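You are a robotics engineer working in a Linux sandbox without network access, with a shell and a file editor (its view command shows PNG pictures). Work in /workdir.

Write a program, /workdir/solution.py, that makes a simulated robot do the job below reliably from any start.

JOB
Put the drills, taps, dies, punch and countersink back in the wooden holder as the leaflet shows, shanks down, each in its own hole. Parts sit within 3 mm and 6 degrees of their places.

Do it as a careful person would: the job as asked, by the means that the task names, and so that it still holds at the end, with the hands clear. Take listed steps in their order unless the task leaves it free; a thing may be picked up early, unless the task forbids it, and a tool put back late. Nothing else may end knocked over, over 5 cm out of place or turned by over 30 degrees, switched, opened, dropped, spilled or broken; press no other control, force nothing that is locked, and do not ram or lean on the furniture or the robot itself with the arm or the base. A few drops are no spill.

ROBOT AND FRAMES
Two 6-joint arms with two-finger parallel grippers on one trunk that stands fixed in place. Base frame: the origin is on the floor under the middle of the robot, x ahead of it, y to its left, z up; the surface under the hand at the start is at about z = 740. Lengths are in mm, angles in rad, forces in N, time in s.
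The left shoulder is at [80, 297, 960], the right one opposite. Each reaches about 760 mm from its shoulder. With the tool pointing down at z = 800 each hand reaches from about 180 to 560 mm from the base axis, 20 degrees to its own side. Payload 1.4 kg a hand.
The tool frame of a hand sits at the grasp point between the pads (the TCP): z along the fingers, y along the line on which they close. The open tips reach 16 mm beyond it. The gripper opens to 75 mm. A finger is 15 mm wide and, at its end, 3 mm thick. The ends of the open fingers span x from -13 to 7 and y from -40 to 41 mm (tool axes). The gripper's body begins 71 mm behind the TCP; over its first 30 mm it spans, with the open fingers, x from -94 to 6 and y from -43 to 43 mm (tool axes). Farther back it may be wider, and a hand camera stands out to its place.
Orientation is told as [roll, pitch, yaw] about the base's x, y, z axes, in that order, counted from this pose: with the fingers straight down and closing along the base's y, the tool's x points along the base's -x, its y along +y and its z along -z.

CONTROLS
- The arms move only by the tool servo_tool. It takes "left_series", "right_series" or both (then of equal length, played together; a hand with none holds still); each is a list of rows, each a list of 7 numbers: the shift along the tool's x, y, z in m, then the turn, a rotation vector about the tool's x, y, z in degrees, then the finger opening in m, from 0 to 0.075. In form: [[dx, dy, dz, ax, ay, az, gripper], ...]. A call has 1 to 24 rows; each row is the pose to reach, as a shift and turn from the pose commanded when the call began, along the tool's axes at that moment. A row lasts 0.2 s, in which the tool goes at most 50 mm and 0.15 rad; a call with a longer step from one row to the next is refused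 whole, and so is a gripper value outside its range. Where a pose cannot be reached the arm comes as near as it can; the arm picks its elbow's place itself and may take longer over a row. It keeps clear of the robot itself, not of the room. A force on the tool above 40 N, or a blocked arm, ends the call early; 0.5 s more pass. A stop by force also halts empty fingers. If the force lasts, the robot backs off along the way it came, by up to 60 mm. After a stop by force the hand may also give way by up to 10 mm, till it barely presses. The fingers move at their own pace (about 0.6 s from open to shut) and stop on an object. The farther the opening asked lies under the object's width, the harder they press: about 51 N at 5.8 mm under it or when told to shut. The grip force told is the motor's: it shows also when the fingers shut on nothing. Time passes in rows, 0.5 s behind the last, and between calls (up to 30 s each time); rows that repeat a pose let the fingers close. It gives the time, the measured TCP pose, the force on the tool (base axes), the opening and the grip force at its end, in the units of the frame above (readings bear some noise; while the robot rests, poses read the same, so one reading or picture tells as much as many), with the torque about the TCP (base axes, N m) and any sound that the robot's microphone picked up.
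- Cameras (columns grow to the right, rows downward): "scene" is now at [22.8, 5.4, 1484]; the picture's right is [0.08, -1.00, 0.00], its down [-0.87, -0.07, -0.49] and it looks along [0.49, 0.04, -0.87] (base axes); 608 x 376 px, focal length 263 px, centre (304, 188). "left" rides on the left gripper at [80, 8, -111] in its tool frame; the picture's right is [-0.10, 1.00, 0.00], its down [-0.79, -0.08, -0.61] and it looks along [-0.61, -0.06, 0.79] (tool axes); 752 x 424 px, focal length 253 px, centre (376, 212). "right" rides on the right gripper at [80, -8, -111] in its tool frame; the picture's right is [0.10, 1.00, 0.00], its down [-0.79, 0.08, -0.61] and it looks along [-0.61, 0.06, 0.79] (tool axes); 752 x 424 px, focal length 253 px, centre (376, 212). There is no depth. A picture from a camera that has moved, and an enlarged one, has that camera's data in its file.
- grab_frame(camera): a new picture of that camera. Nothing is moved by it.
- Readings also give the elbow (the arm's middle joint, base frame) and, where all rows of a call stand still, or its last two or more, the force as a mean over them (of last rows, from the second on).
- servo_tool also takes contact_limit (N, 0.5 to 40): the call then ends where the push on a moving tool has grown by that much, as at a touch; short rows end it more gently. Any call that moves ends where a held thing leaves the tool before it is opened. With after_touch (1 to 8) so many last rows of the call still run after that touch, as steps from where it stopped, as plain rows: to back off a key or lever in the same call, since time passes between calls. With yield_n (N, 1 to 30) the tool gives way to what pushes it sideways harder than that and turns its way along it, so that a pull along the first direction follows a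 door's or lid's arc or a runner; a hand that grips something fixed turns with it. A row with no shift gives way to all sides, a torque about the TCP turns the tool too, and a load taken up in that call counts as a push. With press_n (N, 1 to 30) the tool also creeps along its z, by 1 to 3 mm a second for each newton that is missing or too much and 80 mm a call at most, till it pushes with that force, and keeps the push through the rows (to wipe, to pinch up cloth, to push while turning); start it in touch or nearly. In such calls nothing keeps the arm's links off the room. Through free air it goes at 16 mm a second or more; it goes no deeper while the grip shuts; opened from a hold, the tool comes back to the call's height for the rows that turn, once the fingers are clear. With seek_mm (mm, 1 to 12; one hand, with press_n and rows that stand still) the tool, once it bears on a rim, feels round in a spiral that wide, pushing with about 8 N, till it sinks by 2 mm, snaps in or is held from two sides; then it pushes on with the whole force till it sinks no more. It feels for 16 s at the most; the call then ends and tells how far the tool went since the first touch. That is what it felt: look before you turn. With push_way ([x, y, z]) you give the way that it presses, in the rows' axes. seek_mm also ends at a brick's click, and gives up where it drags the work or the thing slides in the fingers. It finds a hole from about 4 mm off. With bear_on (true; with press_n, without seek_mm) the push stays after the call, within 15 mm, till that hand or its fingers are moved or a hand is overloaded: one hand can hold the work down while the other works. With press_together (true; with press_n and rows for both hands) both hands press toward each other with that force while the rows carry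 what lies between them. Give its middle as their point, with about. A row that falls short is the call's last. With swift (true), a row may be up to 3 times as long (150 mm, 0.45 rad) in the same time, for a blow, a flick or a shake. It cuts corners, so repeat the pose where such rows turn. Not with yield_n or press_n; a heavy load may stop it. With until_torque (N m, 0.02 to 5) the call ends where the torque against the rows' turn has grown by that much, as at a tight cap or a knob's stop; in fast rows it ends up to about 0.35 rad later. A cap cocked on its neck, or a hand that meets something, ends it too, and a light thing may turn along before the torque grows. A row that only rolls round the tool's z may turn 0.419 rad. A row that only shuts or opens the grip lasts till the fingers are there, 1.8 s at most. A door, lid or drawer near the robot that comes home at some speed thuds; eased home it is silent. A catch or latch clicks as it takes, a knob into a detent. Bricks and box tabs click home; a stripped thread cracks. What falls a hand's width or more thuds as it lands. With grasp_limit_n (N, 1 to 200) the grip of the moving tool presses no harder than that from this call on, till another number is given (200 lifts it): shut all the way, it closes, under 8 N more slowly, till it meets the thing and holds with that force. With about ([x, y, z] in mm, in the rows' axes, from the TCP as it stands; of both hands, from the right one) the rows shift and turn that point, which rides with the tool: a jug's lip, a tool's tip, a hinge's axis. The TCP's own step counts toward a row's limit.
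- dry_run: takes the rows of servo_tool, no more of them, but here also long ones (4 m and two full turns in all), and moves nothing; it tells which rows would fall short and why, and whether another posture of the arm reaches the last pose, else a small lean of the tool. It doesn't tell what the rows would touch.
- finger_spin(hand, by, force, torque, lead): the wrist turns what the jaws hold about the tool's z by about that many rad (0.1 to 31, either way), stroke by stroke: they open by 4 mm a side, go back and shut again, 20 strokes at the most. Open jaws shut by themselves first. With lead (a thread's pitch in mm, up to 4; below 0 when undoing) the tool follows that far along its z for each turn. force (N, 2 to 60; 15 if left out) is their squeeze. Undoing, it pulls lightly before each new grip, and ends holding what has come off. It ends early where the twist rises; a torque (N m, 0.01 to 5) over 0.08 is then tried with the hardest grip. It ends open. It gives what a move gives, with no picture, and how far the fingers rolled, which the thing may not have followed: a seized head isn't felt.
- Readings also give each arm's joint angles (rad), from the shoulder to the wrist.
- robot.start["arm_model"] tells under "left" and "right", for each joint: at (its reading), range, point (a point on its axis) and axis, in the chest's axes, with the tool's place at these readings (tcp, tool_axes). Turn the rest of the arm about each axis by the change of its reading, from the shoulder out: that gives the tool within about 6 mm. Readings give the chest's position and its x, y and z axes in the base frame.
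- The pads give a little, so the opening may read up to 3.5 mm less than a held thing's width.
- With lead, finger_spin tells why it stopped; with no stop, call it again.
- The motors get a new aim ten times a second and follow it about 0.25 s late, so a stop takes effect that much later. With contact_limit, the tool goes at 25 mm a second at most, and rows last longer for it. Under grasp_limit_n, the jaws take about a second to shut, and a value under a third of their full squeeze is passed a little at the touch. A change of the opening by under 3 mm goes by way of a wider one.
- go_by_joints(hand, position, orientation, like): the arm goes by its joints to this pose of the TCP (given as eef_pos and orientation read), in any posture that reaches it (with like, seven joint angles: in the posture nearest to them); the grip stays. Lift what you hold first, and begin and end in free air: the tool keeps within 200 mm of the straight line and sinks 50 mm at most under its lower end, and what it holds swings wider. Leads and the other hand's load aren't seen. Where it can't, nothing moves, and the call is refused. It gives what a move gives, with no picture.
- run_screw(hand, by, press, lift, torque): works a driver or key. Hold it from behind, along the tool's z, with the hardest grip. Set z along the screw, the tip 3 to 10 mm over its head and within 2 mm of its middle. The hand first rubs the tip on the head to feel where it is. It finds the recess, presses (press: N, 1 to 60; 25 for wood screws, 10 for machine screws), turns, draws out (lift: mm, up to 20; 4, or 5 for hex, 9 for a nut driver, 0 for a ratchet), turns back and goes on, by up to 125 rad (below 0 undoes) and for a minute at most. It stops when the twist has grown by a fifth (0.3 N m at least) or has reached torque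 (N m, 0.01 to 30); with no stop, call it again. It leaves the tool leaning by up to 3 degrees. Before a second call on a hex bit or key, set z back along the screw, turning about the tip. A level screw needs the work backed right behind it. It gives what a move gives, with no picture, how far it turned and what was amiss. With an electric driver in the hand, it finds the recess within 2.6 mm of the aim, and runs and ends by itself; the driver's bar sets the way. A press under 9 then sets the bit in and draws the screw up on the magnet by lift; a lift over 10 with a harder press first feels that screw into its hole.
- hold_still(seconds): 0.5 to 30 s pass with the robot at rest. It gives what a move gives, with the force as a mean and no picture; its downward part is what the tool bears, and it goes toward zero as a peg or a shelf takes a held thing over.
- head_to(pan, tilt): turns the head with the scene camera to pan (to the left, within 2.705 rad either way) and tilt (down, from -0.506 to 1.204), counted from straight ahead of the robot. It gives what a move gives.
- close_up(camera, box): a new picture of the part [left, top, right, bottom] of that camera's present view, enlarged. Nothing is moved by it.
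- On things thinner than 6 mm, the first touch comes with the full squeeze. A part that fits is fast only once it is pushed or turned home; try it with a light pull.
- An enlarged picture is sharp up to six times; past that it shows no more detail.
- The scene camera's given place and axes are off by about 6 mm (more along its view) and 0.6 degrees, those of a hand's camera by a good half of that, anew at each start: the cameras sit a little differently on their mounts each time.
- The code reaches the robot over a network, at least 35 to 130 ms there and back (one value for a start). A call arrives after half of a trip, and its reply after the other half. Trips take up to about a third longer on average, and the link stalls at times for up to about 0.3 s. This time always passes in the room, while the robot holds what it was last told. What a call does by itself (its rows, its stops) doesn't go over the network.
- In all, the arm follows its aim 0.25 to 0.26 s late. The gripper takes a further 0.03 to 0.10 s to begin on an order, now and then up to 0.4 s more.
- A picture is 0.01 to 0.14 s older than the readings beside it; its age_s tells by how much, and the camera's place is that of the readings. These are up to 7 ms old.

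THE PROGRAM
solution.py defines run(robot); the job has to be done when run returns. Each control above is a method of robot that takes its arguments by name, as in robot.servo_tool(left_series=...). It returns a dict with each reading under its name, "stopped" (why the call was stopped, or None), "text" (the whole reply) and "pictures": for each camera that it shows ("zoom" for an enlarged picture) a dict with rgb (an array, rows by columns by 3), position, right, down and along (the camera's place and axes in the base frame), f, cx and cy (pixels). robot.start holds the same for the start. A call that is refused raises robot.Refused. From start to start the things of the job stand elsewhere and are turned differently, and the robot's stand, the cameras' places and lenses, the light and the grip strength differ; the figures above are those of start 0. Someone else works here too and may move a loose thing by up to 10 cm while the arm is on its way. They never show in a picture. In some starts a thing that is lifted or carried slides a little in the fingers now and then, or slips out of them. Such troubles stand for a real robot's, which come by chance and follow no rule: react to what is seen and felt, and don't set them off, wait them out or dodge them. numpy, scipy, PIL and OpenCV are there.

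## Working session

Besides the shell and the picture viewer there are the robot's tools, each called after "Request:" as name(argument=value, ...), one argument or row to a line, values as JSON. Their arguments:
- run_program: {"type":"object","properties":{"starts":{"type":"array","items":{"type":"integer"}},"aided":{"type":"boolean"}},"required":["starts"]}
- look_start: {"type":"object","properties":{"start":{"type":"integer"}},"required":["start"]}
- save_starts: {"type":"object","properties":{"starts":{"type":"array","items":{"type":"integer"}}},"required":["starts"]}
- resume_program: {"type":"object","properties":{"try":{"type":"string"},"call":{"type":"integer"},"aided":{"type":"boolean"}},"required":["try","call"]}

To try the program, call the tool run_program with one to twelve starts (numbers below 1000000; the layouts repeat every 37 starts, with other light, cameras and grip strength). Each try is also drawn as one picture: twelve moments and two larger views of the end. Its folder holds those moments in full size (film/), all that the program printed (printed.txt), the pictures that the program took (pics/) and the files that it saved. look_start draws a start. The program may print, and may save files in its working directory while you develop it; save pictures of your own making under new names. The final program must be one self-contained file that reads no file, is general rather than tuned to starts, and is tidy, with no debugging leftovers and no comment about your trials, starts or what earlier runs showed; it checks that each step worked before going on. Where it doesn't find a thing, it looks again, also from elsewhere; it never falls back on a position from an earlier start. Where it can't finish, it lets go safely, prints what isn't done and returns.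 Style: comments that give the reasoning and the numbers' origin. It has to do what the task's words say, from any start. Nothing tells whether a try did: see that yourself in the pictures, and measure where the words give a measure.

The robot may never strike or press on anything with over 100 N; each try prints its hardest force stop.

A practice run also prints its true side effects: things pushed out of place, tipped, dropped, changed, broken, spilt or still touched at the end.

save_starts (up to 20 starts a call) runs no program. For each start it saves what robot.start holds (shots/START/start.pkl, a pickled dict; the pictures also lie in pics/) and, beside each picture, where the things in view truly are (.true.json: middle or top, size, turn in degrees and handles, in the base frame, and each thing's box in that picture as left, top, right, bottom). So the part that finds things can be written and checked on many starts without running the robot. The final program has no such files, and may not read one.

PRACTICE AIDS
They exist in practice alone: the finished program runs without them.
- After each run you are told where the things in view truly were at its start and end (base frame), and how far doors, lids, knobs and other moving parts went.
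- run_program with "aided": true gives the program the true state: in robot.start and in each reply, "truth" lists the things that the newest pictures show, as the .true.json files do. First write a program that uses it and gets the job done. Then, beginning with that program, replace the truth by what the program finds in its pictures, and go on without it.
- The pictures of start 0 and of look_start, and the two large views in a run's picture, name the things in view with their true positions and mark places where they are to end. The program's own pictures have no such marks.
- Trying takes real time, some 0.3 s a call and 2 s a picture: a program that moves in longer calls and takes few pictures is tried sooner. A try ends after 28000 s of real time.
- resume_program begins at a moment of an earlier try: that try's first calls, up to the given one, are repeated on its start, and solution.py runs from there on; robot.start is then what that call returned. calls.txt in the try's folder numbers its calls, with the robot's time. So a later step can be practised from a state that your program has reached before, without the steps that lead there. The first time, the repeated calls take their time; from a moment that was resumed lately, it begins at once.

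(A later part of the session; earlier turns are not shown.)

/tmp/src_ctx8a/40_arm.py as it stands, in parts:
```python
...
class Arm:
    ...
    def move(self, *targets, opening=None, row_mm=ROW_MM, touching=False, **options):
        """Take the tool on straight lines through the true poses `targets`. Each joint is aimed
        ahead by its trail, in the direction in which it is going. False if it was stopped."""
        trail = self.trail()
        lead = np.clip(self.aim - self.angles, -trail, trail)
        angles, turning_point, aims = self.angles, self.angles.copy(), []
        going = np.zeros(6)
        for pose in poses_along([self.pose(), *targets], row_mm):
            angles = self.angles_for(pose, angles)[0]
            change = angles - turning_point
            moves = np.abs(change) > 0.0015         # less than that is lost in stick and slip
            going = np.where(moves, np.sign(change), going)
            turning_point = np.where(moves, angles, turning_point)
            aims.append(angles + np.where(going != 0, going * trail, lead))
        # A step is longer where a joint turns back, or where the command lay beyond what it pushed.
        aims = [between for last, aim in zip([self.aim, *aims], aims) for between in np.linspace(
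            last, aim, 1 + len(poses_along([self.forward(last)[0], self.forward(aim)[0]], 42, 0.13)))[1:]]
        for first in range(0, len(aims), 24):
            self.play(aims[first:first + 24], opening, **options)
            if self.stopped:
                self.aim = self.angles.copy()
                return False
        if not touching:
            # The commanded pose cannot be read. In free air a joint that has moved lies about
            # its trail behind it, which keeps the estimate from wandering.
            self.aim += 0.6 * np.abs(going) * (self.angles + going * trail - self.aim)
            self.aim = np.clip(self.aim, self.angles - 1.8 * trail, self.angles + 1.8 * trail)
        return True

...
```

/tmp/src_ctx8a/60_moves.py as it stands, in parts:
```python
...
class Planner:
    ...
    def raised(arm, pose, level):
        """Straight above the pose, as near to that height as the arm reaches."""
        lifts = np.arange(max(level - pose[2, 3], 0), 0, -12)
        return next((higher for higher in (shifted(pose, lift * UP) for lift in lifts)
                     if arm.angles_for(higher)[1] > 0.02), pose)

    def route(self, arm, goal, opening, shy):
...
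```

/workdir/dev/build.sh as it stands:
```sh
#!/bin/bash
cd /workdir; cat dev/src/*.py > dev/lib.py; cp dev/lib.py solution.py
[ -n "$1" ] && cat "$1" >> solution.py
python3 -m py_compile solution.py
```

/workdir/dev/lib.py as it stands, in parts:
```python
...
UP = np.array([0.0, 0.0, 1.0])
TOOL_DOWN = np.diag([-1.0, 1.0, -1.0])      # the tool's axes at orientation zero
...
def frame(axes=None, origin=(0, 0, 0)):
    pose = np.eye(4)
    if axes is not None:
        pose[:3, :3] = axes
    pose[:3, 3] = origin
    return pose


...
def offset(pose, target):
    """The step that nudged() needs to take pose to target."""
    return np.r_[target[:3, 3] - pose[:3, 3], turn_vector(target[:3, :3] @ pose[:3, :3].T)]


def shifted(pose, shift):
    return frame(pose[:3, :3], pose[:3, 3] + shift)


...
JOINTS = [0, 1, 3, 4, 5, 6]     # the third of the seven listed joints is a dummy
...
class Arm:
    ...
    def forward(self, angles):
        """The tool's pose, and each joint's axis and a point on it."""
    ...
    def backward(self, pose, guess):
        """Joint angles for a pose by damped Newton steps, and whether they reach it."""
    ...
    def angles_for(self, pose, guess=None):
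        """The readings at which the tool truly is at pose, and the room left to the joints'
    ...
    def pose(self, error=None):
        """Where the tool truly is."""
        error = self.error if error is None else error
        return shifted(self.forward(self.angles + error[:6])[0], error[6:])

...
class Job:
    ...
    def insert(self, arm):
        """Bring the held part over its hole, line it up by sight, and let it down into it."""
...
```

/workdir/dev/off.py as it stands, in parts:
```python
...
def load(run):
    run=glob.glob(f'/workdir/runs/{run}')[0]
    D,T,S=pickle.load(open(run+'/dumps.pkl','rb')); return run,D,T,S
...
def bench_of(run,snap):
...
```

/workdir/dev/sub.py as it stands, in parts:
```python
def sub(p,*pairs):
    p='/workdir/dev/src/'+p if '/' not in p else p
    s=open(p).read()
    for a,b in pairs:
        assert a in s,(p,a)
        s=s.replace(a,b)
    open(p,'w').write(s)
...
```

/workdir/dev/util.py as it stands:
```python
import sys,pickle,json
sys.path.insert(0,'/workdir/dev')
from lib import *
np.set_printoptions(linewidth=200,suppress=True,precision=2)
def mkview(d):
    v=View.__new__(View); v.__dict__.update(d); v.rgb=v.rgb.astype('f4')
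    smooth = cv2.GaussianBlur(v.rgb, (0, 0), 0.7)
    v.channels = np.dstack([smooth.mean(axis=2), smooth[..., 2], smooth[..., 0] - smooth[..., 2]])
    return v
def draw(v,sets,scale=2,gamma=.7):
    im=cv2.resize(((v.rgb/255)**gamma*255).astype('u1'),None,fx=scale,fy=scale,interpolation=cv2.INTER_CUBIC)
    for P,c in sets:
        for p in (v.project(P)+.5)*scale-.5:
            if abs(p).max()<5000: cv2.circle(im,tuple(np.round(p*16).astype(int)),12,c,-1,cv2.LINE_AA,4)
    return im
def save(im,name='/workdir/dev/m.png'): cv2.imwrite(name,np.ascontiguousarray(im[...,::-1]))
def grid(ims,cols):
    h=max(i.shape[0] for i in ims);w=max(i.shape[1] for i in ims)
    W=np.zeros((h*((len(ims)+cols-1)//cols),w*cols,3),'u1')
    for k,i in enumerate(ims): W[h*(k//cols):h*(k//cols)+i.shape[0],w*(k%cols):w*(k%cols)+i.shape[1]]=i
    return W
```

Request:
run_program(
  starts=[50],
  aided=true,
)

```text
start 50: the program ran to its end; ended at 33 s after 46 calls; force stops 0; side effects: taps drill16 is still touched; picture: runs/030_start50/film.png
truly, at the start (base frame, mm): smallest twist drill middle [401.0, 140.0, 782.0], turned -95.0 degrees; smallest thread tap middle [316.0, 189.0, 773.0], turned -55.0 degrees; small twist drill middle [313.0, 147.0, 784.0], turned -15.0 degrees; small thread tap middle [404.0, 182.0, 780.0], turned 25.0 degrees; large twist drill middle [448.0, 179.0, 789.0], turned 65.0 degrees; large thread tap middle [444.0, 137.0, 782.0], turned 105.0 degrees; largest twist drill middle [272.0, 193.0, 798.0], turned 145.0 degrees; largest thread tap middle [357.0, 144.0, 785.0], turned -175.0 degrees; red dot punch middle [360.0, 186.0, 789.0], turned -135.0 degrees; gold countersink middle [266.0, 258.0, 767.0], turned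 79.0 degrees; smallest thread die middle [423.0, -205.0, 744.0], turned 117.0 degrees; small thread die middle [259.0, -58.0, 745.0], turned -108.0 degrees; large thread die middle [214.0, -191.0, 747.0], turned -80.0 degrees; largest thread die middle [272.0, -319.0, 749.0], turned 41.0 degrees; white wash rack middle [358.0, 165.0, 752.0], turned -95.0 degrees; leaflet middle [560.0, -7.0, 887.0], turned -93.0 degrees
truly, at the end (base frame, mm): smallest twist drill middle [401.0, 140.0, 782.0], turned -95.0 degrees; smallest thread tap middle [316.0, 189.0, 773.0], turned -55.0 degrees; small twist drill middle [313.0, 147.0, 784.0], turned -15.0 degrees; small thread tap middle [404.0, 182.0, 780.0], turned 25.0 degrees; large twist drill middle [448.0, 179.0, 789.0], turned 65.0 degrees; large thread tap middle [444.0, 137.0, 782.0], turned 105.0 degrees; largest twist drill middle [444.0, -68.0, 828.0], turned 127.0 degrees; largest thread tap middle [357.0, 144.0, 785.0], turned -175.0 degrees; red dot punch middle [360.0, 186.0, 789.0], turned -135.0 degrees; gold countersink middle [266.0, 258.0, 767.0], turned 79.0 degrees; smallest thread die middle [423.0, -205.0, 744.0], turned 117.0 degrees; small thread die middle [259.0, -58.0, 745.0], turned -108.0 degrees; large thread die middle [214.0, -191.0, 747.0], turned -80.0 degrees; largest thread die middle [272.0, -319.0, 749.0], turned 41.0 degrees; leaflet middle [560.0, -7.0, 887.0], turned -93.0 degrees; white wash rack middle [358.0, 165.0, 752.0], turned -95.0 degrees
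EXC KeyboardInterrupt()
calls 46 clock 33 real 39 seated 0 setbacks 1 lost 0
```

```bash
cd /workdir/runs/030_start50; tail -n 12 moves.txt | cut -c1-230; tail -n 25 trace.txt | grep -v "^  " | cut -c1-200
```

```text
#24 left rows 8 pos [267. 190. 898.] ori [-0.01 -0.58 -0.45] F [-0. -1.  1.] gap 28.9 elbow [ -30.  348. 1194.] q [ 0.49 -0.48  0.    2.58  0.47  1.58  0.03] by move<follow
#27 left rows 1 pos [267. 187. 889.] ori [-0.02 -0.58 -0.44] F [2. 1. 2.] gap 28.9 elbow [ -27.  347. 1196.] q [ 0.5  -0.47  0.    2.61  0.42  1.58  0.05] by move<pick
#28 left rows 5 pos [268. 182. 854.] ori [-0.04 -0.59 -0.44] F [1. 2. 2.] gap 28.9 elbow [  -6.  336. 1206.] q [ 0.5  -0.37  0.    2.71  0.21  1.57  0.05] by move<close_in
#30 left rows 4 pos [268. 183. 854.] ori [-0.04 -0.59 -0.44] F [ 2. -0.  4.] gap 12.9 elbow [  -6.  336. 1206.] q [ 0.5  -0.37  0.    2.71  0.21  1.57  0.05] by pick<advance
#31 left rows 4 pos [264. 185. 881.] ori [-0.04 -0.58 -0.44] F [ 2.  1. -2.] gap 12.9 elbow [ -24.  346. 1197.] q [ 0.5  -0.45  0.    2.64  0.38  1.57  0.05] by move<pick
#32 left rows 3 pos [260. 187. 951.] ori [-0.04 -0.57 -0.44] F [ 1. -0. -4.] gap 12.5 elbow [ -42.  356. 1186.] q [ 0.5  -0.54  0.    2.39  0.72  1.57  0.05] by move<follow
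#33 left rows 12 pos [434. -86. 958.] ori [-0.02 -0.6  -0.75] F [-9. 10. -5.] gap 12.5 elbow [ 190.  166. 1165.] q [0.8  0.68 0.   1.06 0.8  1.58 0.04] by move<follow
#34 left rows 2 pos [429. -86. 902.] ori [-0.03 -0.58 -0.76] F [ 3. -2.  2.] gap 12.5 elbow [ 192.  163. 1162.] q [0.8  0.7  0.   1.25 0.62 1.57 0.04] by move<follow
#36 right rows 12 pos [ 282. -150.  917.] ori [ 0.03 -0.83  0.45] F [3. 1. 1.] gap 60.0 elbow [ -37. -372. 1183.] q [ 0.64 -0.56  0.    2.66  0.22  1.68  0.13] by move<follow
#40 left rows 3 pos [428. -86. 901.] ori [-0.03 -0.57 -0.76] F [ 1. -1.  1.] gap 12.5 elbow [ 192.  163. 1162.] q [0.8  0.7  0.   1.25 0.62 1.57 0.04] by recover<attempt
#41 left rows 4 pos [434. -86. 914.] ori [-0.03 -0.59 -0.75] F [-4.  2. -5.] gap 12.5 elbow [ 192.  165. 1163.] q [0.79 0.7  0.   1.22 0.64 1.56 0.03] by move<follow
#45 left rows 5 pos [437. -81. 886.] ori [-0.02 -0.59 -0.74] F [0. 1. 1.] gap 12.5 elbow [ 195.  165. 1161.] q [0.79 0.7  0.   1.31 0.53 1.57 0.04] by move<insert
KeyboardInterrupt
```

```bash
cd /workdir; cat > solution.py <<'E'
def run(robot):
    s = robot.start
    print(s['text'][:900])
E
```

```text
(no output)
```

Request:
resume_program(
  try="029_start50",
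  call=34,
)

```text
start 50: the program ran to its end; ended at 31 s after 0 calls; force stops 1, the hardest at 40 N; side effects: taps drill16 is still touched; picture: runs/031_start50/film.png
truly, at the start (base frame, mm): smallest twist drill middle [401.0, 140.0, 782.0], turned -95.0 degrees; smallest thread tap middle [316.0, 189.0, 773.0], turned -55.0 degrees; small twist drill middle [313.0, 147.0, 784.0], turned -15.0 degrees; small thread tap middle [404.0, 182.0, 780.0], turned 25.0 degrees; large twist drill middle [448.0, 179.0, 789.0], turned 65.0 degrees; large thread tap middle [444.0, 137.0, 782.0], turned 105.0 degrees; largest twist drill middle [272.0, 193.0, 798.0], turned 145.0 degrees; largest thread tap middle [357.0, 144.0, 785.0], turned -175.0 degrees; red dot punch middle [360.0, 186.0, 789.0], turned -135.0 degrees; gold countersink middle [266.0, 258.0, 767.0], turned 79.0 degrees; smallest thread die middle [423.0, -205.0, 744.0], turned 117.0 degrees; small thread die middle [259.0, -58.0, 745.0], turned -108.0 degrees; large thread die middle [214.0, -191.0, 747.0], turned -80.0 degrees; largest thread die middle [272.0, -319.0, 749.0], turned 41.0 degrees; white wash rack middle [358.0, 165.0, 752.0], turned -95.0 degrees; leaflet middle [560.0, -7.0, 887.0], turned -93.0 degrees
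truly, at the end (base frame, mm): smallest twist drill middle [400.0, 140.0, 782.0], turned -95.0 degrees; smallest thread tap middle [316.0, 189.0, 773.0], turned -55.0 degrees; small twist drill middle [313.0, 147.0, 784.0], turned -15.0 degrees; small thread tap middle [404.0, 182.0, 780.0], turned 25.0 degrees; large twist drill middle [448.0, 179.0, 789.0], turned 65.0 degrees; large thread tap middle [444.0, 137.0, 782.0], turned 105.0 degrees; largest twist drill middle [430.0, -70.0, 826.0], turned 127.0 degrees; largest thread tap middle [357.0, 144.0, 785.0], turned -175.0 degrees; red dot punch middle [360.0, 186.0, 789.0], turned -135.0 degrees; gold countersink middle [266.0, 258.0, 767.0], turned 79.0 degrees; smallest thread die middle [423.0, -205.0, 744.0], turned 117.0 degrees; small thread die middle [259.0, -58.0, 745.0], turned -108.0 degrees; large thread die middle [214.0, -191.0, 747.0], turned -80.0 degrees; largest thread die middle [272.0, -319.0, 749.0], turned 41.0 degrees; leaflet middle [560.0, -7.0, 887.0], turned -93.0 degrees; white wash rack middle [358.0, 165.0, 752.0], turned -95.0 degrees
clock: 30.9
left_eef_pos: [426.0, -83.1, 881.5]
left_orientation: [-0.031, -0.531, -0.749]
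left_force: [4.4, -5.1, 4.0]
left_wrist_torque: [0.13, 0.05, 0.04]
left_finger_gap: 12.9
left_grip_force: 57.9
left_joint angles: [0.803, 0.737, 0.0, 1.253, 0.621, 1.567, 0.047]
left_elbow: [197.1, 158.0, 1156.1]
right_eef_pos: [289.5, -232.6, 968.9]
right_orientation: [-0.007, -0.086, 0.0]
right_force: [-0.8, 0.0, 0.1]
right_wrist_torque: [-0.02, 0.0, -0.01]
right_finger_gap: 60.0
right_grip_force: 0.1
right_joint angles: [0.258, -0.038, 0.0, 1.895, 1.203, 1.6, 0.258]
right_elbow: [70.0, -297.2, 1223.9]
left joints allow a turn about the tool's z of: [2.094, -1.92]
chest position: [0.0, -0.1, 959.9]
chest axes: [[1.0, 0.0, 0.0001], [0.0, 1.0, 0.0], [-0.0001, 0.0, 1.0]]
stops so far: 1, the hardest at 40 N
stopped in row 6 (left hand): the force on the tool passed its limit at 40 N (the readings ar
```

```bash
cd /workdir/dev; grep -E "^#([0-9]|1[0-9]|2[0-9]|3[0-9]|4[0-9]|5[0-5]) " ../runs/029_start50/trace.txt | grep -v "examine\|likely\|grip " | cut -c1-170; echo;  grep -E "^#(2[4-9]|3[0-9]|4[0-9]) " ../runs/030_start50/trace.txt | grep -v "examine\|likely\|grip " | cut -c1-170; cat src/50_bench.py | sed -n 1,175p
```

```text
#2 fingers left [-3.53 -0.47 -0.01] [0.82]
#4 fingers right [2.1 -0.17 -1.79] [0.94]
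#7 orient left True [692] [0.95] [6.31 2.7 -1.55 0.02 0.05 -0.01] [-0 0]
#7 orient right True [641] [0.92] [5.87 -5.84 -1.78 -0 0.04 0.05] [-0 0]
#7 leaflet 0.71 [103 -88 0]
#7 leaflet 0.89 [103 -88 0]
#7 rack [1.26 0.98 0.79] [1.13 0.91 0.77] [0.7 0.51 0.86] [0.66 0.5 0.89] [0.73 0.55 0.67] [0.73 0.61 0.74] [0.76 0.6 0.73] [0.72 0.57 0.71]
#8 gold 1.07
#8 die 0.32
#8 die 0.34
#8 die 0.51
#8 die 0.65
#9 die 0.39
#9 die 0.36
#9 die 0.43
#9 die 0.51
#10 die 0.37
#10 die 0.3
#10 die 0.69
#11 die 0.5
#11 die 0.37
#11 die 0.12
#12 die 0.19
#14 die 0.46
#14 die 0.52
#15 die 0.48
#15 die 0.48
#16 die 0.54
#16 die 0.6
#17 die 0.78
#17 die 0.81
#18 die 0.42
#18 die 0.53
#20 die 0.47
#20 die 0.43
#21 die 0.51
#21 die 0.64
#21 leaflet 1.08 [103 -88 0]
#22 die 0.44
#22 die 0.51
#23 die 0.41
#25 orient left False [624 166] [0.95 0.98] [0.24 2.47 -2.17 0.01 0 0] [-0.8 0.53]
#26 orient left False [461 166] [0.93 0.93] [-0.01 0.18 0.62 0 0 0] [0.13 0.08]
#29 orient left False [218 152] [0.87 0.91] [0.53 0.4 -0.05 0 0 -0] [-0.21 0.1]
#29 pick miss [0.74 1.24 -0.16]
#30 gap 14 mm drill 12.9
#34 STOPPED 34 stopped in row 6 (left hand): the force on the tool passed its limit at 40 N (the readings are from after the stop); the commanded pose is now the measured
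#34 SETBACK the left arm was stopped: stopped in row 6 (left hand): the force on the tool passed its limit at 40 N (the readings are from after the stop); the commanded p
#38 orient left False [196] [0.97] [-5.85 -3.82 -4.17 0 0.01 -0.01] [0 0]
#40 orient right False [701 173] [0.83 0.77] [5.98 -3.09 -2.9 -0.01 0 -0.01] [0.29 -0.33]
#41 orient right False [418] [0.85] [0.67 0.45 0.02 -0 0 0] [-0 0]
#42 orient left False [200] [0.99] [0.06 -0.24 -0.22 -0 -0 0] [-0 0]
#42 load [0.46 0.27] [-9.29 10.51 -0.7] [5.98 5.47]
#42 SETBACK the 14 mm drill cannot be made out in the fingers
#47 orient left False [102] [0.96] [2.48 3.56 -1.16 0.01 0 0] [-0 -0]
#49 orient left False [125] [0.96] [0.73 1.39 -0.02 0 -0 -0] [-0 -0]
#49 set down 14 mm drill [2.55 -1.24 -1.45]
#54 orient left False [697 181] [0.93 0.99] [4.23 -4.39 4.72 -0.01 -0.02 0.01] [0.28 0.17]

#25 orient left False [625 164] [0.94 0.97] [-0.1 2.4 -2.12 0.01 0 0] [-0.93 0.48]
#26 orient left False [444 165] [0.92 0.95] [-0.03 0.17 0.76 0 0 0] [0.16 0.18]
#29 orient left False [236 152] [0.88 0.92] [0.67 0.22 0.07 0 0 -0] [-0.21 0.11]
#29 pick miss [-0.44 1.73 -1.41]
#30 gap 14 mm drill 12.9
#35 orient left False [203] [0.99] [-3.11 -1.22 -2.63 0 0 -0] [0 0]
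#37 orient right False [699 173] [0.83 0.75] [6.29 -2.9 -3.64 -0.01 0 -0] [0.27 -0.36]
#38 orient right False [423] [0.85] [0.58 0.64 0.14 -0 0 -0] [-0 -0]
#39 orient left False [203] [0.98] [-0.06 -0.35 -0.07 -0 -0 0] [-0 0]
#39 load [0.28 0.8] [-5.37 5.76 4.35] [0.79 0.9]
#39 SETBACK the 14 mm drill cannot be made out in the fingers
#42 orient left False [189] [1] [-2.76 -2.2 -0.73 0 0 -0.01] [0 0]
#43 orient right False [386] [0.88] [0.04 0.16 0.05 -0 -0 0] [-0 -0]
#44 orient left False [186] [1] [0 -0.25 -0.18 -0 -0 0] [-0 0]
#44 load [0.85 0.96] [-0.55 0.32 1.24] [0.13 0.38]
# ---------------------------------------------------------------------------------------
# The bench: where everything is, kept up to date from pictures
# ---------------------------------------------------------------------------------------

def peaks(poses, scores, count, apart):
    """The best poses, at least `apart` mm from each other, with their scores."""
    scores, found = scores.copy(), []
    for _ in range(count):
        best = np.argmax(scores)
        found.append((scores[best], poses[best]))
        scores[np.linalg.norm(poses[:, :2, 3] - poses[best, :2, 3], axis=1) < apart] = -np.inf
    return found


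def poses_round(pose, half, step, yaws=(0.0,), pivot=(0, 0, 0)):
    """Poses shifted on the level by up to `half` and turned by `yaws` (degrees) about pivot."""
    grid = lattice(steps(half, step), steps(half, step), [0], np.radians(yaws))
    return pose @ flat_frames(grid[:, :3] + pivot, grid[:, 3]) @ frame(None, -np.asarray(pivot))


def aim_camera(view, edges, width, turns, rolls=(0.0,), advances=(0.0,)):
    """Turn the view's camera, and shift it toward the edges (base frame), to where they suit."""
    toward = unit(edges.points.mean(axis=0) - view.eye)
    side = unit(np.cross(toward, view.camera[:3, 1]))
    grid = lattice(turns, turns, rolls, advances)
    moves = np.tile(np.eye(4), (len(grid), 1, 1))
    moves[:, :3, :3] = Rotation.from_rotvec(grid[:, :3] @ [side, np.cross(toward, side), toward]).as_matrix()
    moves[:, :3, 3] = view.eye - moves[:, :3, :3] @ view.eye + grid[:, 3:] * toward
    view.camera = inverse(moves[np.argmax(scan(view, edges, moves, width))]) @ view.camera


def fit_arm(arm, view, models, poses, spread, first, guess):
    """fit_edges() for an arm's error and a step of the last of the things at these poses."""
    def place(values):
        camera = arm.camera(values[:9])
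        return [inverse(pose) @ camera for pose in (*poses[:-1], nudged(poses[-1], values[9:]))]

    return fit_edges([(view, edges) for edges in models], place, np.r_[arm.error, np.zeros(6)],
                     np.linalg.inv(spread), first, guess)


class Bench:
    """The base frame is pinned to the holder, which is screwed down: once it is found, each
    picture of it corrects an arm, and the other things are placed from there."""

    def __init__(self, robot):
        self.robot = robot
        self.arms = [Arm(robot, "left"), Arm(robot, "right")]
        self.parts = make_parts()
        self.holder, self.rack = Holder(self.parts), Rack(self.parts)
        self.leaflet, self.surroundings = Leaflet(), Surroundings()

    def things(self):
        """All whose pose is known."""
        self.surroundings.pose = self.holder.pose
        for arm in self.arms:
            if arm.load:
                arm.load.pose = arm.pose() @ arm.hold
        everything = (self.surroundings, self.leaflet, self.holder, self.rack, *self.parts)
        return [thing for thing in everything if thing.pose is not None]

    def seat_of(self, part):
        """The mouth of the part's hole."""
        return carry(self.holder.pose, part.seat)

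    def home_of(self, part):
        """Where the part's foot belongs."""
        return self.seat_of(part) - part.depth * UP

    def surface(self, points):
        """The height of what is under the points: the bench, the holder, the rack or a die."""
        heights = np.zeros(points.shape[:-1])
        for thing in (self.holder, self.rack)[:1 if self.rack.pose is None else 2]:
            x, y, _ = np.moveaxis(carry(inverse(thing.pose), points), -1, 0)
            for solid in thing.solids:
                (back, right, _), (ahead, left, top) = solid.low, solid.high
                heights[(x > back) & (x < ahead) & (y > right) & (y < left)] = top
        for die in (part for part in self.parts if part.kind == "die"):
            discs = [self.home_of(die)] + ([] if die.pose is None else [carry(die.pose, die.length * UP)])
            for x, y, z in discs:
                heights[np.hypot(points[..., 0] - x, points[..., 1] - y) < die.radius] = z - BENCH_Z
        return BENCH_Z + heights

    # --- what stands in the way ---

    def in_sight(self, eye, points, but=()):
        """Which points are hidden from the eye by no thing or gripper but those named, nor by
        the trunk."""
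        bodies = [(thing.pose, thing.solids, 0.5) for thing in self.things()[1:] if thing not in but]
        bodies.append((np.eye(4), self.arms[0].trunk, 0.0))
        for arm in self.arms:
            if arm not in but:
                own = norm(arm.camera()[:3, 3] - eye) < 30      # a camera's housing is behind it
                bodies.append((arm.pose(), gripper_solids(round(arm.gap))[:11 if own else None], 1.5))
        free = np.ones(len(points), bool)
        for pose, solids, margin in bodies:
            back = inverse(pose)
            for solid in solids:
                free &= ~solid.hides(carry(back, eye), carry(back, points), margin)
        return free

    def visible(self, view, thing, pose=None, marks=False):
        """The thing's edges that the view should show, in the thing's frame."""
        pose = thing.pose if pose is None else pose
        edges = (thing.marks if marks else thing.edges)(carry(inverse(pose), view.eye))
        edges = edges.only(view.shows(view.project(carry(pose, edges.points))))
        return edges.only(self.in_sight(view.eye, carry(pose, edges.points), [thing]))

    def shown(self, view, thing, pose):
        """The share of the thing's edges that the view should show."""
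        whole = thing.edges(carry(inverse(pose), view.eye))
        return self.visible(view, thing, pose).weight.sum() / whole.weight.sum()

    # --- looking ---

    def look(self, arm, at=None, zoom=1):
        """Take a picture with the arm's camera and correct the arm by what it shows."""
        view = arm.picture(at, zoom)
        view.anchors = self.orient(arm, view)
        if not view.anchors and self.orient(arm, view, lost=True):
            view.anchors = self.orient(arm, view)
        return view

    def orient(self, arm, view, lost=False):
        """Fit the arm's error to the holder and the rack; gives those that were recognised.
        If the arm is lost, the search is wide and goes by the holder alone."""
        view.camera, spread = arm.camera(), arm.spread
        rim = self.holder.outline().placed(self.holder.pose)
        whole = view.shows(view.project(rim.points)).mean() > 0.4
        if lost:
            self.cover_grippers(view)
            spread = spread + FIRST_SPREAD
        if lost and whole:
            aim_camera(view, rim, 9, steps(0.16, 0.02), steps(0.09, 0.03))
        known = [self.holder] if lost or self.rack.pose is None else [self.holder, self.rack]
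        # What is within 70 mm of the lens shifts by more pixels than the search below spans.
        seen = [(thing, self.visible(view, thing)) for thing in known]
        seen = [(thing, edges.only(cdist(carry(thing.pose, edges.points), [view.eye])[:, 0] > 70))
                for thing, edges in seen]
        seen = [(thing, edges) for thing, edges in seen if len(edges) >= 30]
        if not seen:
            view.camera = arm.camera()
            return []
        anchors, models = zip(*seen)
        both = Edges([edges.placed(thing.pose).rows for thing, edges in seen]).thinned(160)
        if lost:
            # From near by, the search stays under half of the way from one column to the next.
            turns = steps(0.03, 0.01) if whole else steps(20, 2) / norm(both.points.mean(axis=0) - view.eye)
            aim_camera(view, both, 3.5, turns, steps(0.03, 0.015), steps(30, 10))
        else:
            aim_camera(view, both, 2.5, steps(0.036, 0.006))
        values, spread, shares = fit_arm(
            arm, view, models, [thing.pose for thing in anchors],
            block_diag(spread, self.rack.spread if self.rack in anchors else doubt(0.01)), 6 if lost else 4,
            [inverse(thing.pose) @ view.camera for thing in anchors])
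        trace("orient", arm.side, lost, [len(m) for m in models], shares, offset(arm.pose(), arm.pose(values[:9])), values[9:11])
        # A true fit meets 0.7 of the edges or more; a wide search finds false ones that meet 0.55.
        # The rack may have been moved, so it cannot vouch for a fit that fails on much of the holder.
        refuted = anchors[0] is self.holder and len(models[0]) > 100 and shares[0] < 0.3
        anchors = [thing for thing, share in zip(anchors, shares) if share > (0.64 if lost else 0.45) and not refuted]
        if anchors:
            arm.error, arm.spread = values[:9], spread[:9, :9]
        if self.rack in anchors:
            self.rack.put(nudged(self.rack.pose, values[9:]))
            self.rack.spread = spread[9:, 9:] + doubt(0.3, yaw=0.002)
        view.camera = arm.camera()
        return anchors

    def cover_grippers(self, view):
        for arm in self.arms:
            own = norm(arm.camera()[:3, 3] - view.eye) < 30
            for corners in gripper_blocks(arm.gap)[:11 if own else None]:
                view.cover(carry(arm.pose(), corners.reshape(-1, 3)))

    def measure(self, views, thing, pose, spread, first=4, above=-1.0, slack=0.0):
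```

```bash
cd /workdir; cat > solution.py <<'E'
def run(robot):
    s = robot.start
    print("\n".join(l for l in s['text'].splitlines() if not any(w in l for w in ('chest','torque','grip_force','right_'))))
E
ls runs/031_start50; cat runs/031_start50/printed.txt | tail -3
```

```text
calls.txt
film
film.png
printed.txt
solution.py
chest axes: [[1.0, 0.0, 0.0001], [0.0, 1.0, 0.0], [-0.0001, 0.0, 1.0]]
stops so far: 1, the hardest at 40 N
stopped in row 6 (left hand): the force on the tool passed its limit at 40 N (the readings ar
```

Request:
resume_program(
  try="029_start50",
  call=33,
)

```text
start 50: the program ran to its end; ended at 29 s after 0 calls; force stops 0; side effects: taps drill16 is still touched; picture: runs/032_start50/film.png
truly, at the start (base frame, mm): smallest twist drill middle [401.0, 140.0, 782.0], turned -95.0 degrees; smallest thread tap middle [316.0, 189.0, 773.0], turned -55.0 degrees; small twist drill middle [313.0, 147.0, 784.0], turned -15.0 degrees; small thread tap middle [404.0, 182.0, 780.0], turned 25.0 degrees; large twist drill middle [448.0, 179.0, 789.0], turned 65.0 degrees; large thread tap middle [444.0, 137.0, 782.0], turned 105.0 degrees; largest twist drill middle [272.0, 193.0, 798.0], turned 145.0 degrees; largest thread tap middle [357.0, 144.0, 785.0], turned -175.0 degrees; red dot punch middle [360.0, 186.0, 789.0], turned -135.0 degrees; gold countersink middle [266.0, 258.0, 767.0], turned 79.0 degrees; smallest thread die middle [423.0, -205.0, 744.0], turned 117.0 degrees; small thread die middle [259.0, -58.0, 745.0], turned -108.0 degrees; large thread die middle [214.0, -191.0, 747.0], turned -80.0 degrees; largest thread die middle [272.0, -319.0, 749.0], turned 41.0 degrees; white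 wash rack middle [358.0, 165.0, 752.0], turned -95.0 degrees; leaflet middle [560.0, -7.0, 887.0], turned -93.0 degrees
truly, at the end (base frame, mm): smallest twist drill middle [400.0, 140.0, 782.0], turned -95.0 degrees; smallest thread tap middle [316.0, 189.0, 773.0], turned -55.0 degrees; small twist drill middle [313.0, 147.0, 784.0], turned -15.0 degrees; small thread tap middle [404.0, 182.0, 780.0], turned 25.0 degrees; large twist drill middle [448.0, 179.0, 789.0], turned 65.0 degrees; large thread tap middle [444.0, 137.0, 782.0], turned 105.0 degrees; largest twist drill middle [428.0, -72.0, 964.0], turned 126.0 degrees; largest thread tap middle [357.0, 144.0, 785.0], turned -175.0 degrees; red dot punch middle [360.0, 186.0, 789.0], turned -135.0 degrees; gold countersink middle [266.0, 258.0, 767.0], turned 79.0 degrees; smallest thread die middle [423.0, -205.0, 744.0], turned 117.0 degrees; small thread die middle [259.0, -58.0, 745.0], turned -108.0 degrees; large thread die middle [214.0, -191.0, 747.0], turned -80.0 degrees; largest thread die middle [272.0, -319.0, 749.0], turned 41.0 degrees; leaflet middle [560.0, -7.0, 887.0], turned -93.0 degrees; pin link middle [245.0, -428.0, 760.0], turned -83.0 degrees
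clock: 28.9
left_eef_pos: [430.1, -89.9, 1047.2]
left_orientation: [-0.029, -0.62, -0.763]
left_force: [-3.4, 3.6, -2.8]
left_finger_gap: 12.9
left_joint angles: [0.806, 0.885, 0.0, 0.333, 1.304, 1.566, 0.037]
left_elbow: [215.1, 138.0, 1127.1]
left joints allow a turn about the tool's z of: [2.094, -2.094]
```

```bash
cd /workdir/dev; ./build.sh harness.py; cat > t45.py <<'E'
from off import *
run,D,T,S=load('029_start50')
d=next(d for d in D if d[0]=='gauge')
B,J=bench_of(run,d[3]); a=B.arms[0]
def told(pos,ori): return frame(Rotation.from_euler('xyz',ori).as_matrix()@TOOL_DOWN,pos)
for pos,ori,q in (([430.1,-89.9,1047.2],[-0.029,-0.62,-0.763],[0.806,0.885,0.0,0.333,1.304,1.566,0.037]),([426.0,-83.1,881.5],[-0.031,-0.531,-0.749],[0.803,0.737,0.0,1.253,0.621,1.567,0.047])):
    q=np.array(q)[JOINTS]; m,ok=a.backward(told(pos,ori),q); print(q,m.round(3),ok,offset(a.forward(q)[0],told(pos,ori)).round(3))
print(a.aim.round(3),a.angles.round(3),a.error.round(3))
p=a.pose()
for lift in range(0,200,12):
    q,room=a.angles_for(shifted(p,lift*UP)); print(lift,q.round(3),round(room,3),a.forward(q)[0][:3,3].round())
E
python3 t45.py
```

```text
[0.81 0.89 0.33 1.3  1.57 0.04] [0.81 0.89 0.33 1.3  1.57 0.04] True [-0.18 -0.36  0.27  0.   -0.   -0.  ]
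[0.8  0.74 1.25 0.62 1.57 0.05] [0.8  0.74 1.25 0.62 1.57 0.05] True [ 0.25 -0.19  0.55 -0.   -0.    0.  ]
[0.8  0.67 1.27 0.6  1.58 0.03] [0.8  0.68 1.26 0.61 1.57 0.04] [-0.    0.01  0.01  0.05  0.01 -0.02 18.08 -4.09  1.23]
0 [0.8  0.68 1.26 0.61 1.57 0.04] 0.865 [430. -84. 906.]
12 [0.8  0.67 1.23 0.65 1.57 0.04] 0.83 [430. -84. 918.]
24 [0.8  0.67 1.19 0.69 1.57 0.04] 0.791 [430. -83. 931.]
36 [0.8  0.67 1.15 0.74 1.57 0.04] 0.748 [430. -83. 943.]
48 [0.8  0.67 1.1  0.79 1.57 0.04] 0.701 [430. -83. 955.]
60 [0.8  0.67 1.05 0.83 1.57 0.04] 0.649 [429. -83. 966.]
72 [0.8  0.67 0.99 0.89 1.57 0.04] 0.591 [429. -82. 978.]
84 [0.8  0.68 0.93 0.94 1.57 0.04] 0.526 [429. -82. 990.]
96 [0.8  0.7  0.85 1.   1.57 0.04] 0.453 [ 429.  -82. 1002.]
108 [0.8  0.72 0.77 1.07 1.57 0.04] 0.366 [ 428.  -82. 1014.]
120 [0.8  0.75 0.66 1.14 1.57 0.04] 0.26 [ 428.  -81. 1026.]
132 [0.8  0.81 0.51 1.24 1.57 0.04] 0.112 [ 428.  -81. 1038.]
144 [0.8  1.01 0.24 1.5  1.57 0.04] -1.0 [413. -66. 997.]
156 [ 0.8  -0.26  2.82  5.32  1.57  0.04] -1.0 [322.  28. 994.]
168 [ 0.8  -0.36  2.58  5.8   1.57  0.04] -1.0 [ 329.   21. 1023.]
180 [ 0.8  -0.37  2.58  5.82  1.57  0.04] -1.0 [ 328.   22. 1023.]
192 [ 0.8  -0.25  2.18  6.3   1.57  0.04] -1.0 [ 347.    3. 1060.]cat: harness.py: No such file or directory
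```

```bash
cd /workdir/dev; python3 - <<'E'
import sys; sys.path.insert(0,'/workdir/dev')
from sub import *
sub('40_arm.py',("""            # its trail behind it, which keeps the estimate from wandering.
            self.aim += 0.6 * np.abs(going) * (self.angles + going * trail - self.aim)
            self.aim = np.clip(self.aim, self.angles - 1.8 * trail, self.angles + 1.8 * trail)
""","""            # its trail behind it, which keeps the estimate from wandering. All joints are corrected
            # by one share, since near full stretch their differences cancel at the tool.
            likely = self.angles + np.where(going != 0, going * trail, np.clip(self.aim - self.angles, -trail, trail))
            excess = self.aim - likely
            self.aim = likely + 0.4 * excess / max(1, np.abs(excess / trail).max() / 2)
"""))
sub('60_moves.py',("""        \"\"\"Straight above the pose, as near to that height as the arm reaches.\"\"\"
        lifts = np.arange(max(level - pose[2, 3], 0), 0, -12)
        return next((higher for higher in (shifted(pose, lift * UP) for lift in lifts)
                     if arm.angles_for(higher)[1] > 0.02), pose)
""","""        \"\"\"Straight above the pose, as near to that height as the arm reaches without stretching.\"\"\"
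        elbow = min(0.65, arm.angles_for(pose)[0][2] - 0.2)
        for lift in np.arange(max(level - pose[2, 3], 0), 0, -12):
            angles, room = arm.angles_for(shifted(pose, lift * UP))
            if room > 0.02 and angles[2] > elbow:
                return shifted(pose, lift * UP)
        return pose
"""))
E
./build.sh dev/harness.py
cat t39.py; python3 t39.py "M8 die" | tail -30; grep -n "M8 die" ../runs/029_start40/trace.txt | tail -8 | cut -c1-120
```

```text
from off import *
import re
for r in sorted(glob.glob('/workdir/runs/02[5-9]_start*')):
    try: run,D,T,S=load(r.split('/')[-1])
    except Exception as e: continue
    for name in sys.argv[1:]:
        seq=[d for d in D if d[0] in('gauge','track') and any(a['load']==name for a in d[3]['arms'])]
        if not seq: continue
        def desc(d):
            a=next(a for a in d[3]['arms'] if a['load']==name); h=a['hold']
            c=carry(inverse(h),FINGER_END); low=c[np.argmin(c[:,2])]
            fwd=unit(inverse(h)[:3,2]*[1,1,0])
            return f"lean {np.degrees(np.arccos(-h[2,2])):4.0f} axis ahead of corner {-low[:2]@fwd[:2]:5.1f} h {low[2]:5.1f}"
        print(r.split('/')[-1],name,seq[0][1],desc(seq[0]),'->',desc(seq[-1]))
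025_start10 M8 die left lean   30 axis ahead of corner   0.9 h   3.4 -> lean   29 axis ahead of corner   2.9 h   3.6
025_start9 M8 die left lean   41 axis ahead of corner   0.5 h   3.1 -> lean   16 axis ahead of corner   1.7 h   8.3
026_start49 M8 die right lean   40 axis ahead of corner  -1.0 h   3.9 -> lean   40 axis ahead of corner   3.5 h   3.2
026_start52 M8 die right lean   40 axis ahead of corner   2.2 h   4.8 -> lean   40 axis ahead of corner   4.1 h   5.0
026_start64 M8 die right lean   30 axis ahead of corner   1.6 h   3.8 -> lean   30 axis ahead of corner   4.1 h   4.6
027_start53 M8 die right lean   30 axis ahead of corner   0.5 h   2.8 -> lean   28 axis ahead of corner   4.0 h   3.6
027_start62 M8 die right lean   40 axis ahead of corner   0.2 h   5.3 -> lean   40 axis ahead of corner   0.5 h   5.2
027_start69 M8 die right lean   40 axis ahead of corner  -0.2 h   3.7 -> lean   41 axis ahead of corner  -1.6 h   3.1
027_start72 M8 die left lean   30 axis ahead of corner   2.5 h   2.0 -> lean   30 axis ahead of corner   4.5 h   3.5
027_start76 M8 die left lean   57 axis ahead of corner   0.7 h   4.7 -> lean   30 axis ahead of corner   3.3 h   3.4
028_start40 M8 die left lean   40 axis ahead of corner  -0.7 h   1.9 -> lean   21 axis ahead of corner   2.3 h   3.6
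028_start46 M8 die left lean   41 axis ahead of corner  -1.6 h   4.0 -> lean   41 axis ahead of corner   1.7 h   4.4
028_start58 M8 die right lean   40 axis ahead of corner  -1.3 h   3.6 -> lean   40 axis ahead of corner  -0.6 h   3.8
028_start61 M8 die right lean   40 axis ahead of corner  -0.4 h   2.6 -> lean   40 axis ahead of corner   1.6 h   3.9
028_start69 M8 die right lean   40 axis ahead of corner   0.1 h   2.2 -> lean   40 axis ahead of corner   1.0 h   2.6
028_start76 M8 die left lean   41 axis ahead of corner  -1.4 h   3.6 -> lean   41 axis ahead of corner  -1.8 h   2.2
029_start40 M8 die left lean   40 axis ahead of corner  -2.4 h   3.1 -> lean   11 axis ahead of corner   2.3 h   3.3
029_start41 M8 die right lean   30 axis ahead of corner   1.8 h   3.1 -> lean   30 axis ahead of corner   2.1 h   3.4
029_start50 M8 die right lean   30 axis ahead of corner  -0.7 h   2.9 -> lean   30 axis ahead of corner   1.4 h   4.0
029_start58 M8 die right lean   40 axis ahead of corner  -1.4 h   4.0 -> lean   41 axis ahead of corner   1.2 h   4.7
029_start61 M8 die right lean   40 axis ahead of corner   0.8 h   3.5 -> lean   39 axis ahead of corner   2.3 h   4.6
029_start66 M8 die right lean   40 axis ahead of corner  -1.4 h   1.5 -> lean   39 axis ahead of corner   1.1 h   2.2
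705:#648 SETBACK the M8 die cannot be put in as it is held
708:#655 set down M8 die [3.52 -0.55 -0.2]
711:#661 grip M8 die [left 10 40]
714:#664 examine M8 die [-148.7 -10.64 0] [-0.01 0 0.02] [0.93 1]
717:#667 examine M8 die [-148.78 -10.73 0] [-0.02 -0 0.03] [0.84 1]
720:#668 gap M8 die 23.7
740:#690 check M8 die [0.96 0.92] 0.63
741:#690 settle M8 die [0.63 0.66 -0.26] 1.82
```

```bash
cd /workdir/dev; a=$(grep -n "grip M8 die" ../runs/029_start40/trace.txt | sed -n 2p | sed 's/.*#\([0-9]*\).*/\1/'); python3 tt.py 029_start40 $a 650 "M8 die" "orient|gold|refine|die [0-9]|load" | cut -c1-110 | head -90
```

```text
#36 grip M8 die [left 40 40]
#36 grip 14 mm drill [left 30 29]
   true@38 [  25. -384.    4.] tilt 0 yaw 54
#42 pick miss [0.24 -0.81 1.05]
#43 gap 14 mm drill 12.9
#54 hover miss [-2.57 1.46 0.29]
#57 hover miss [0.13 2.24 1.43]
#60 hover miss [0.24 -0.22 3.18]
#62 sunk [0.47 -0.46 -4.44] [2.6 -0.5 0.9]
#64 sunk [0.02 -0.36 -16.25] [1 0.2 0.1]
#66 sunk [0.59 -0.52 -23.77] [3 0.7 3.3]
#70 check 14 mm drill [0.86 0.62] 0.5
#70 settle 14 mm drill [0.26 -0.47 -0.33] 0.23
#70 grip 10.2 mm drill [left 30 25.2]
#78 pick miss [1.52 3.16 -0.8]
#80 pick miss [-2.85 3.12 -3.35]
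#82 pick miss [-1.4 0.48 2.57]
#83 gap 10.2 mm drill 8.9
#93 hover miss [-0.58 3.93 1.84]
#96 hover miss [-0.65 0.54 3.03]
#98 sunk [-0.21 -0 -5.67] [-0.3 0.6 0.9]
#100 sunk [0.2 -0.46 -17.48] [1.7 1.1 1.6]
#102 sunk [0.62 -0.44 -23.61] [0.7 0.1 3.8]
#106 check 10.2 mm drill [0.81 0.71] 0.39
#106 settle 10.2 mm drill [0.19 -0.47 -0.16] 0.26
#106 grip 8.5 mm drill [left 30 23.5]
#114 pick miss [-0.93 1.51 0.89]
#115 gap 8.5 mm drill 7
#125 hover miss [-0.78 0.37 3.52]
#127 sunk [-0.4 0.3 -5.57] [0.7 0.2 1.9]
#129 sunk [0.19 0.16 -16.85] [1.1 -0.6 1.6]
#131 sunk [0.55 0.05 -23.65] [-2 1.1 3.5]
#135 check 8.5 mm drill [0.83 0.78] 0.32
#135 settle 8.5 mm drill [0.3 0.04 -0.06] 0.2
#135 grip 6.8 mm drill [left 30 21.8]
#143 pick miss [-0.91 2.97 0.38]
#145 pick miss [-3.48 -0.61 -3.58]
#147 pick miss [-1.61 -1.2 -0.76]
#148 gap 6.8 mm drill 5.2
#159 hover miss [-2.01 0.81 1.93]
#162 hover miss [-0.89 0.9 2.7]
#165 hover miss [-0.44 0.07 2.57]
#167 sunk [0.69 -0.1 -4.57] [3.6 0.6 1.9]
#169 sunk [0.67 -0.18 -16.43] [-0.9 0.5 1.7]
#171 sunk [0.77 -0.18 -23.91] [-0.5 0.7 2.3]
#175 check 6.8 mm drill [0.88 0.76] 0.3
#175 settle 6.8 mm drill [0.12 -0.24 -0.01] 0.33
#175 grip punch [left 30 25]
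#182 pick miss [2.04 0.87 -0.77]
#184 pick miss [-1.91 -0.35 -2.52]
#185 gap punch 8.1
#198 hover miss [0.4 2.78 3.11]
#201 hover miss [-0.61 0.69 -1.26]
#203 sunk [0 0.26 -6.17] [1.4 0.8 1.1]
#205 sunk [-0.04 0.09 -18.09] [0.7 0.1 2]
#207 sunk [0.63 -0.33 -23.96] [-0.5 1.1 3]
#211 check punch [0.95 0.83] 0.64
#211 settle punch [0.1 -0.23 0.63] 0.51
#211 grip M16 tap [left 30 31]
#219 pick miss [-1.09 1.4 1.17]
#220 gap M16 tap 14.4
#229 hover miss [-0.04 0.79 3.51]
#231 sunk [0.19 0.5 -5.75] [2.6 0.2 0.8]
#233 sunk [0.12 0.43 -18.33] [0.3 0 1.3]
#235 sunk [0.82 0.07 -23.5] [0.3 0.9 2.2]
#239 check M16 tap [0.71 0.69] 0.43
#239 settle M16 tap [-0.1 0.43 0.6] 1.34
#239 grip M12 tap [left 30 27]
#247 pick miss [0.08 0 -0.17]
#248 gap M12 tap 10.4
#258 hover miss [1.85 1.33 4.03]
#261 hover miss [-0.63 0.9 4.45]
#263 sunk [0.39 0.47 -5.04] [0.4 0.5 1.3]
#265 sunk [0.53 0.27 -16.79] [-0.2 0.5 2]
#267 sunk [0.74 -0.33 -24.13] [-0.1 0.7 2.4]
#271 check M12 tap [0.78 0.76] 0.46
#271 settle M12 tap [-0.42 -0.35 0.21] 1.42
#271 grip M10 tap [left 30 25]
#279 pick miss [-1.27 -0.18 -1.05]
#280 gap M10 tap 8.5
#290 hover miss [-1.91 2.11 1.25]
#293 hover miss [0.07 0.23 3.12]
#295 sunk [0.14 -0.2 -6.22] [0.5 1 1.7]
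#297 sunk [-0.22 -0.17 -18.2] [0.9 0.9 1.5]
#299 sunk [0.02 -0.21 -23.68] [0.1 0 4.4]
#303 check M10 tap [0.62 0.79] 0.45
#303 settle M10 tap [-0.38 -0.6 -0.04] 1.32
#303 grip M8 tap [left 30 23]
#311 pick miss [-1.35 0.44 0.25]
#312 gap M8 tap 6.3
```

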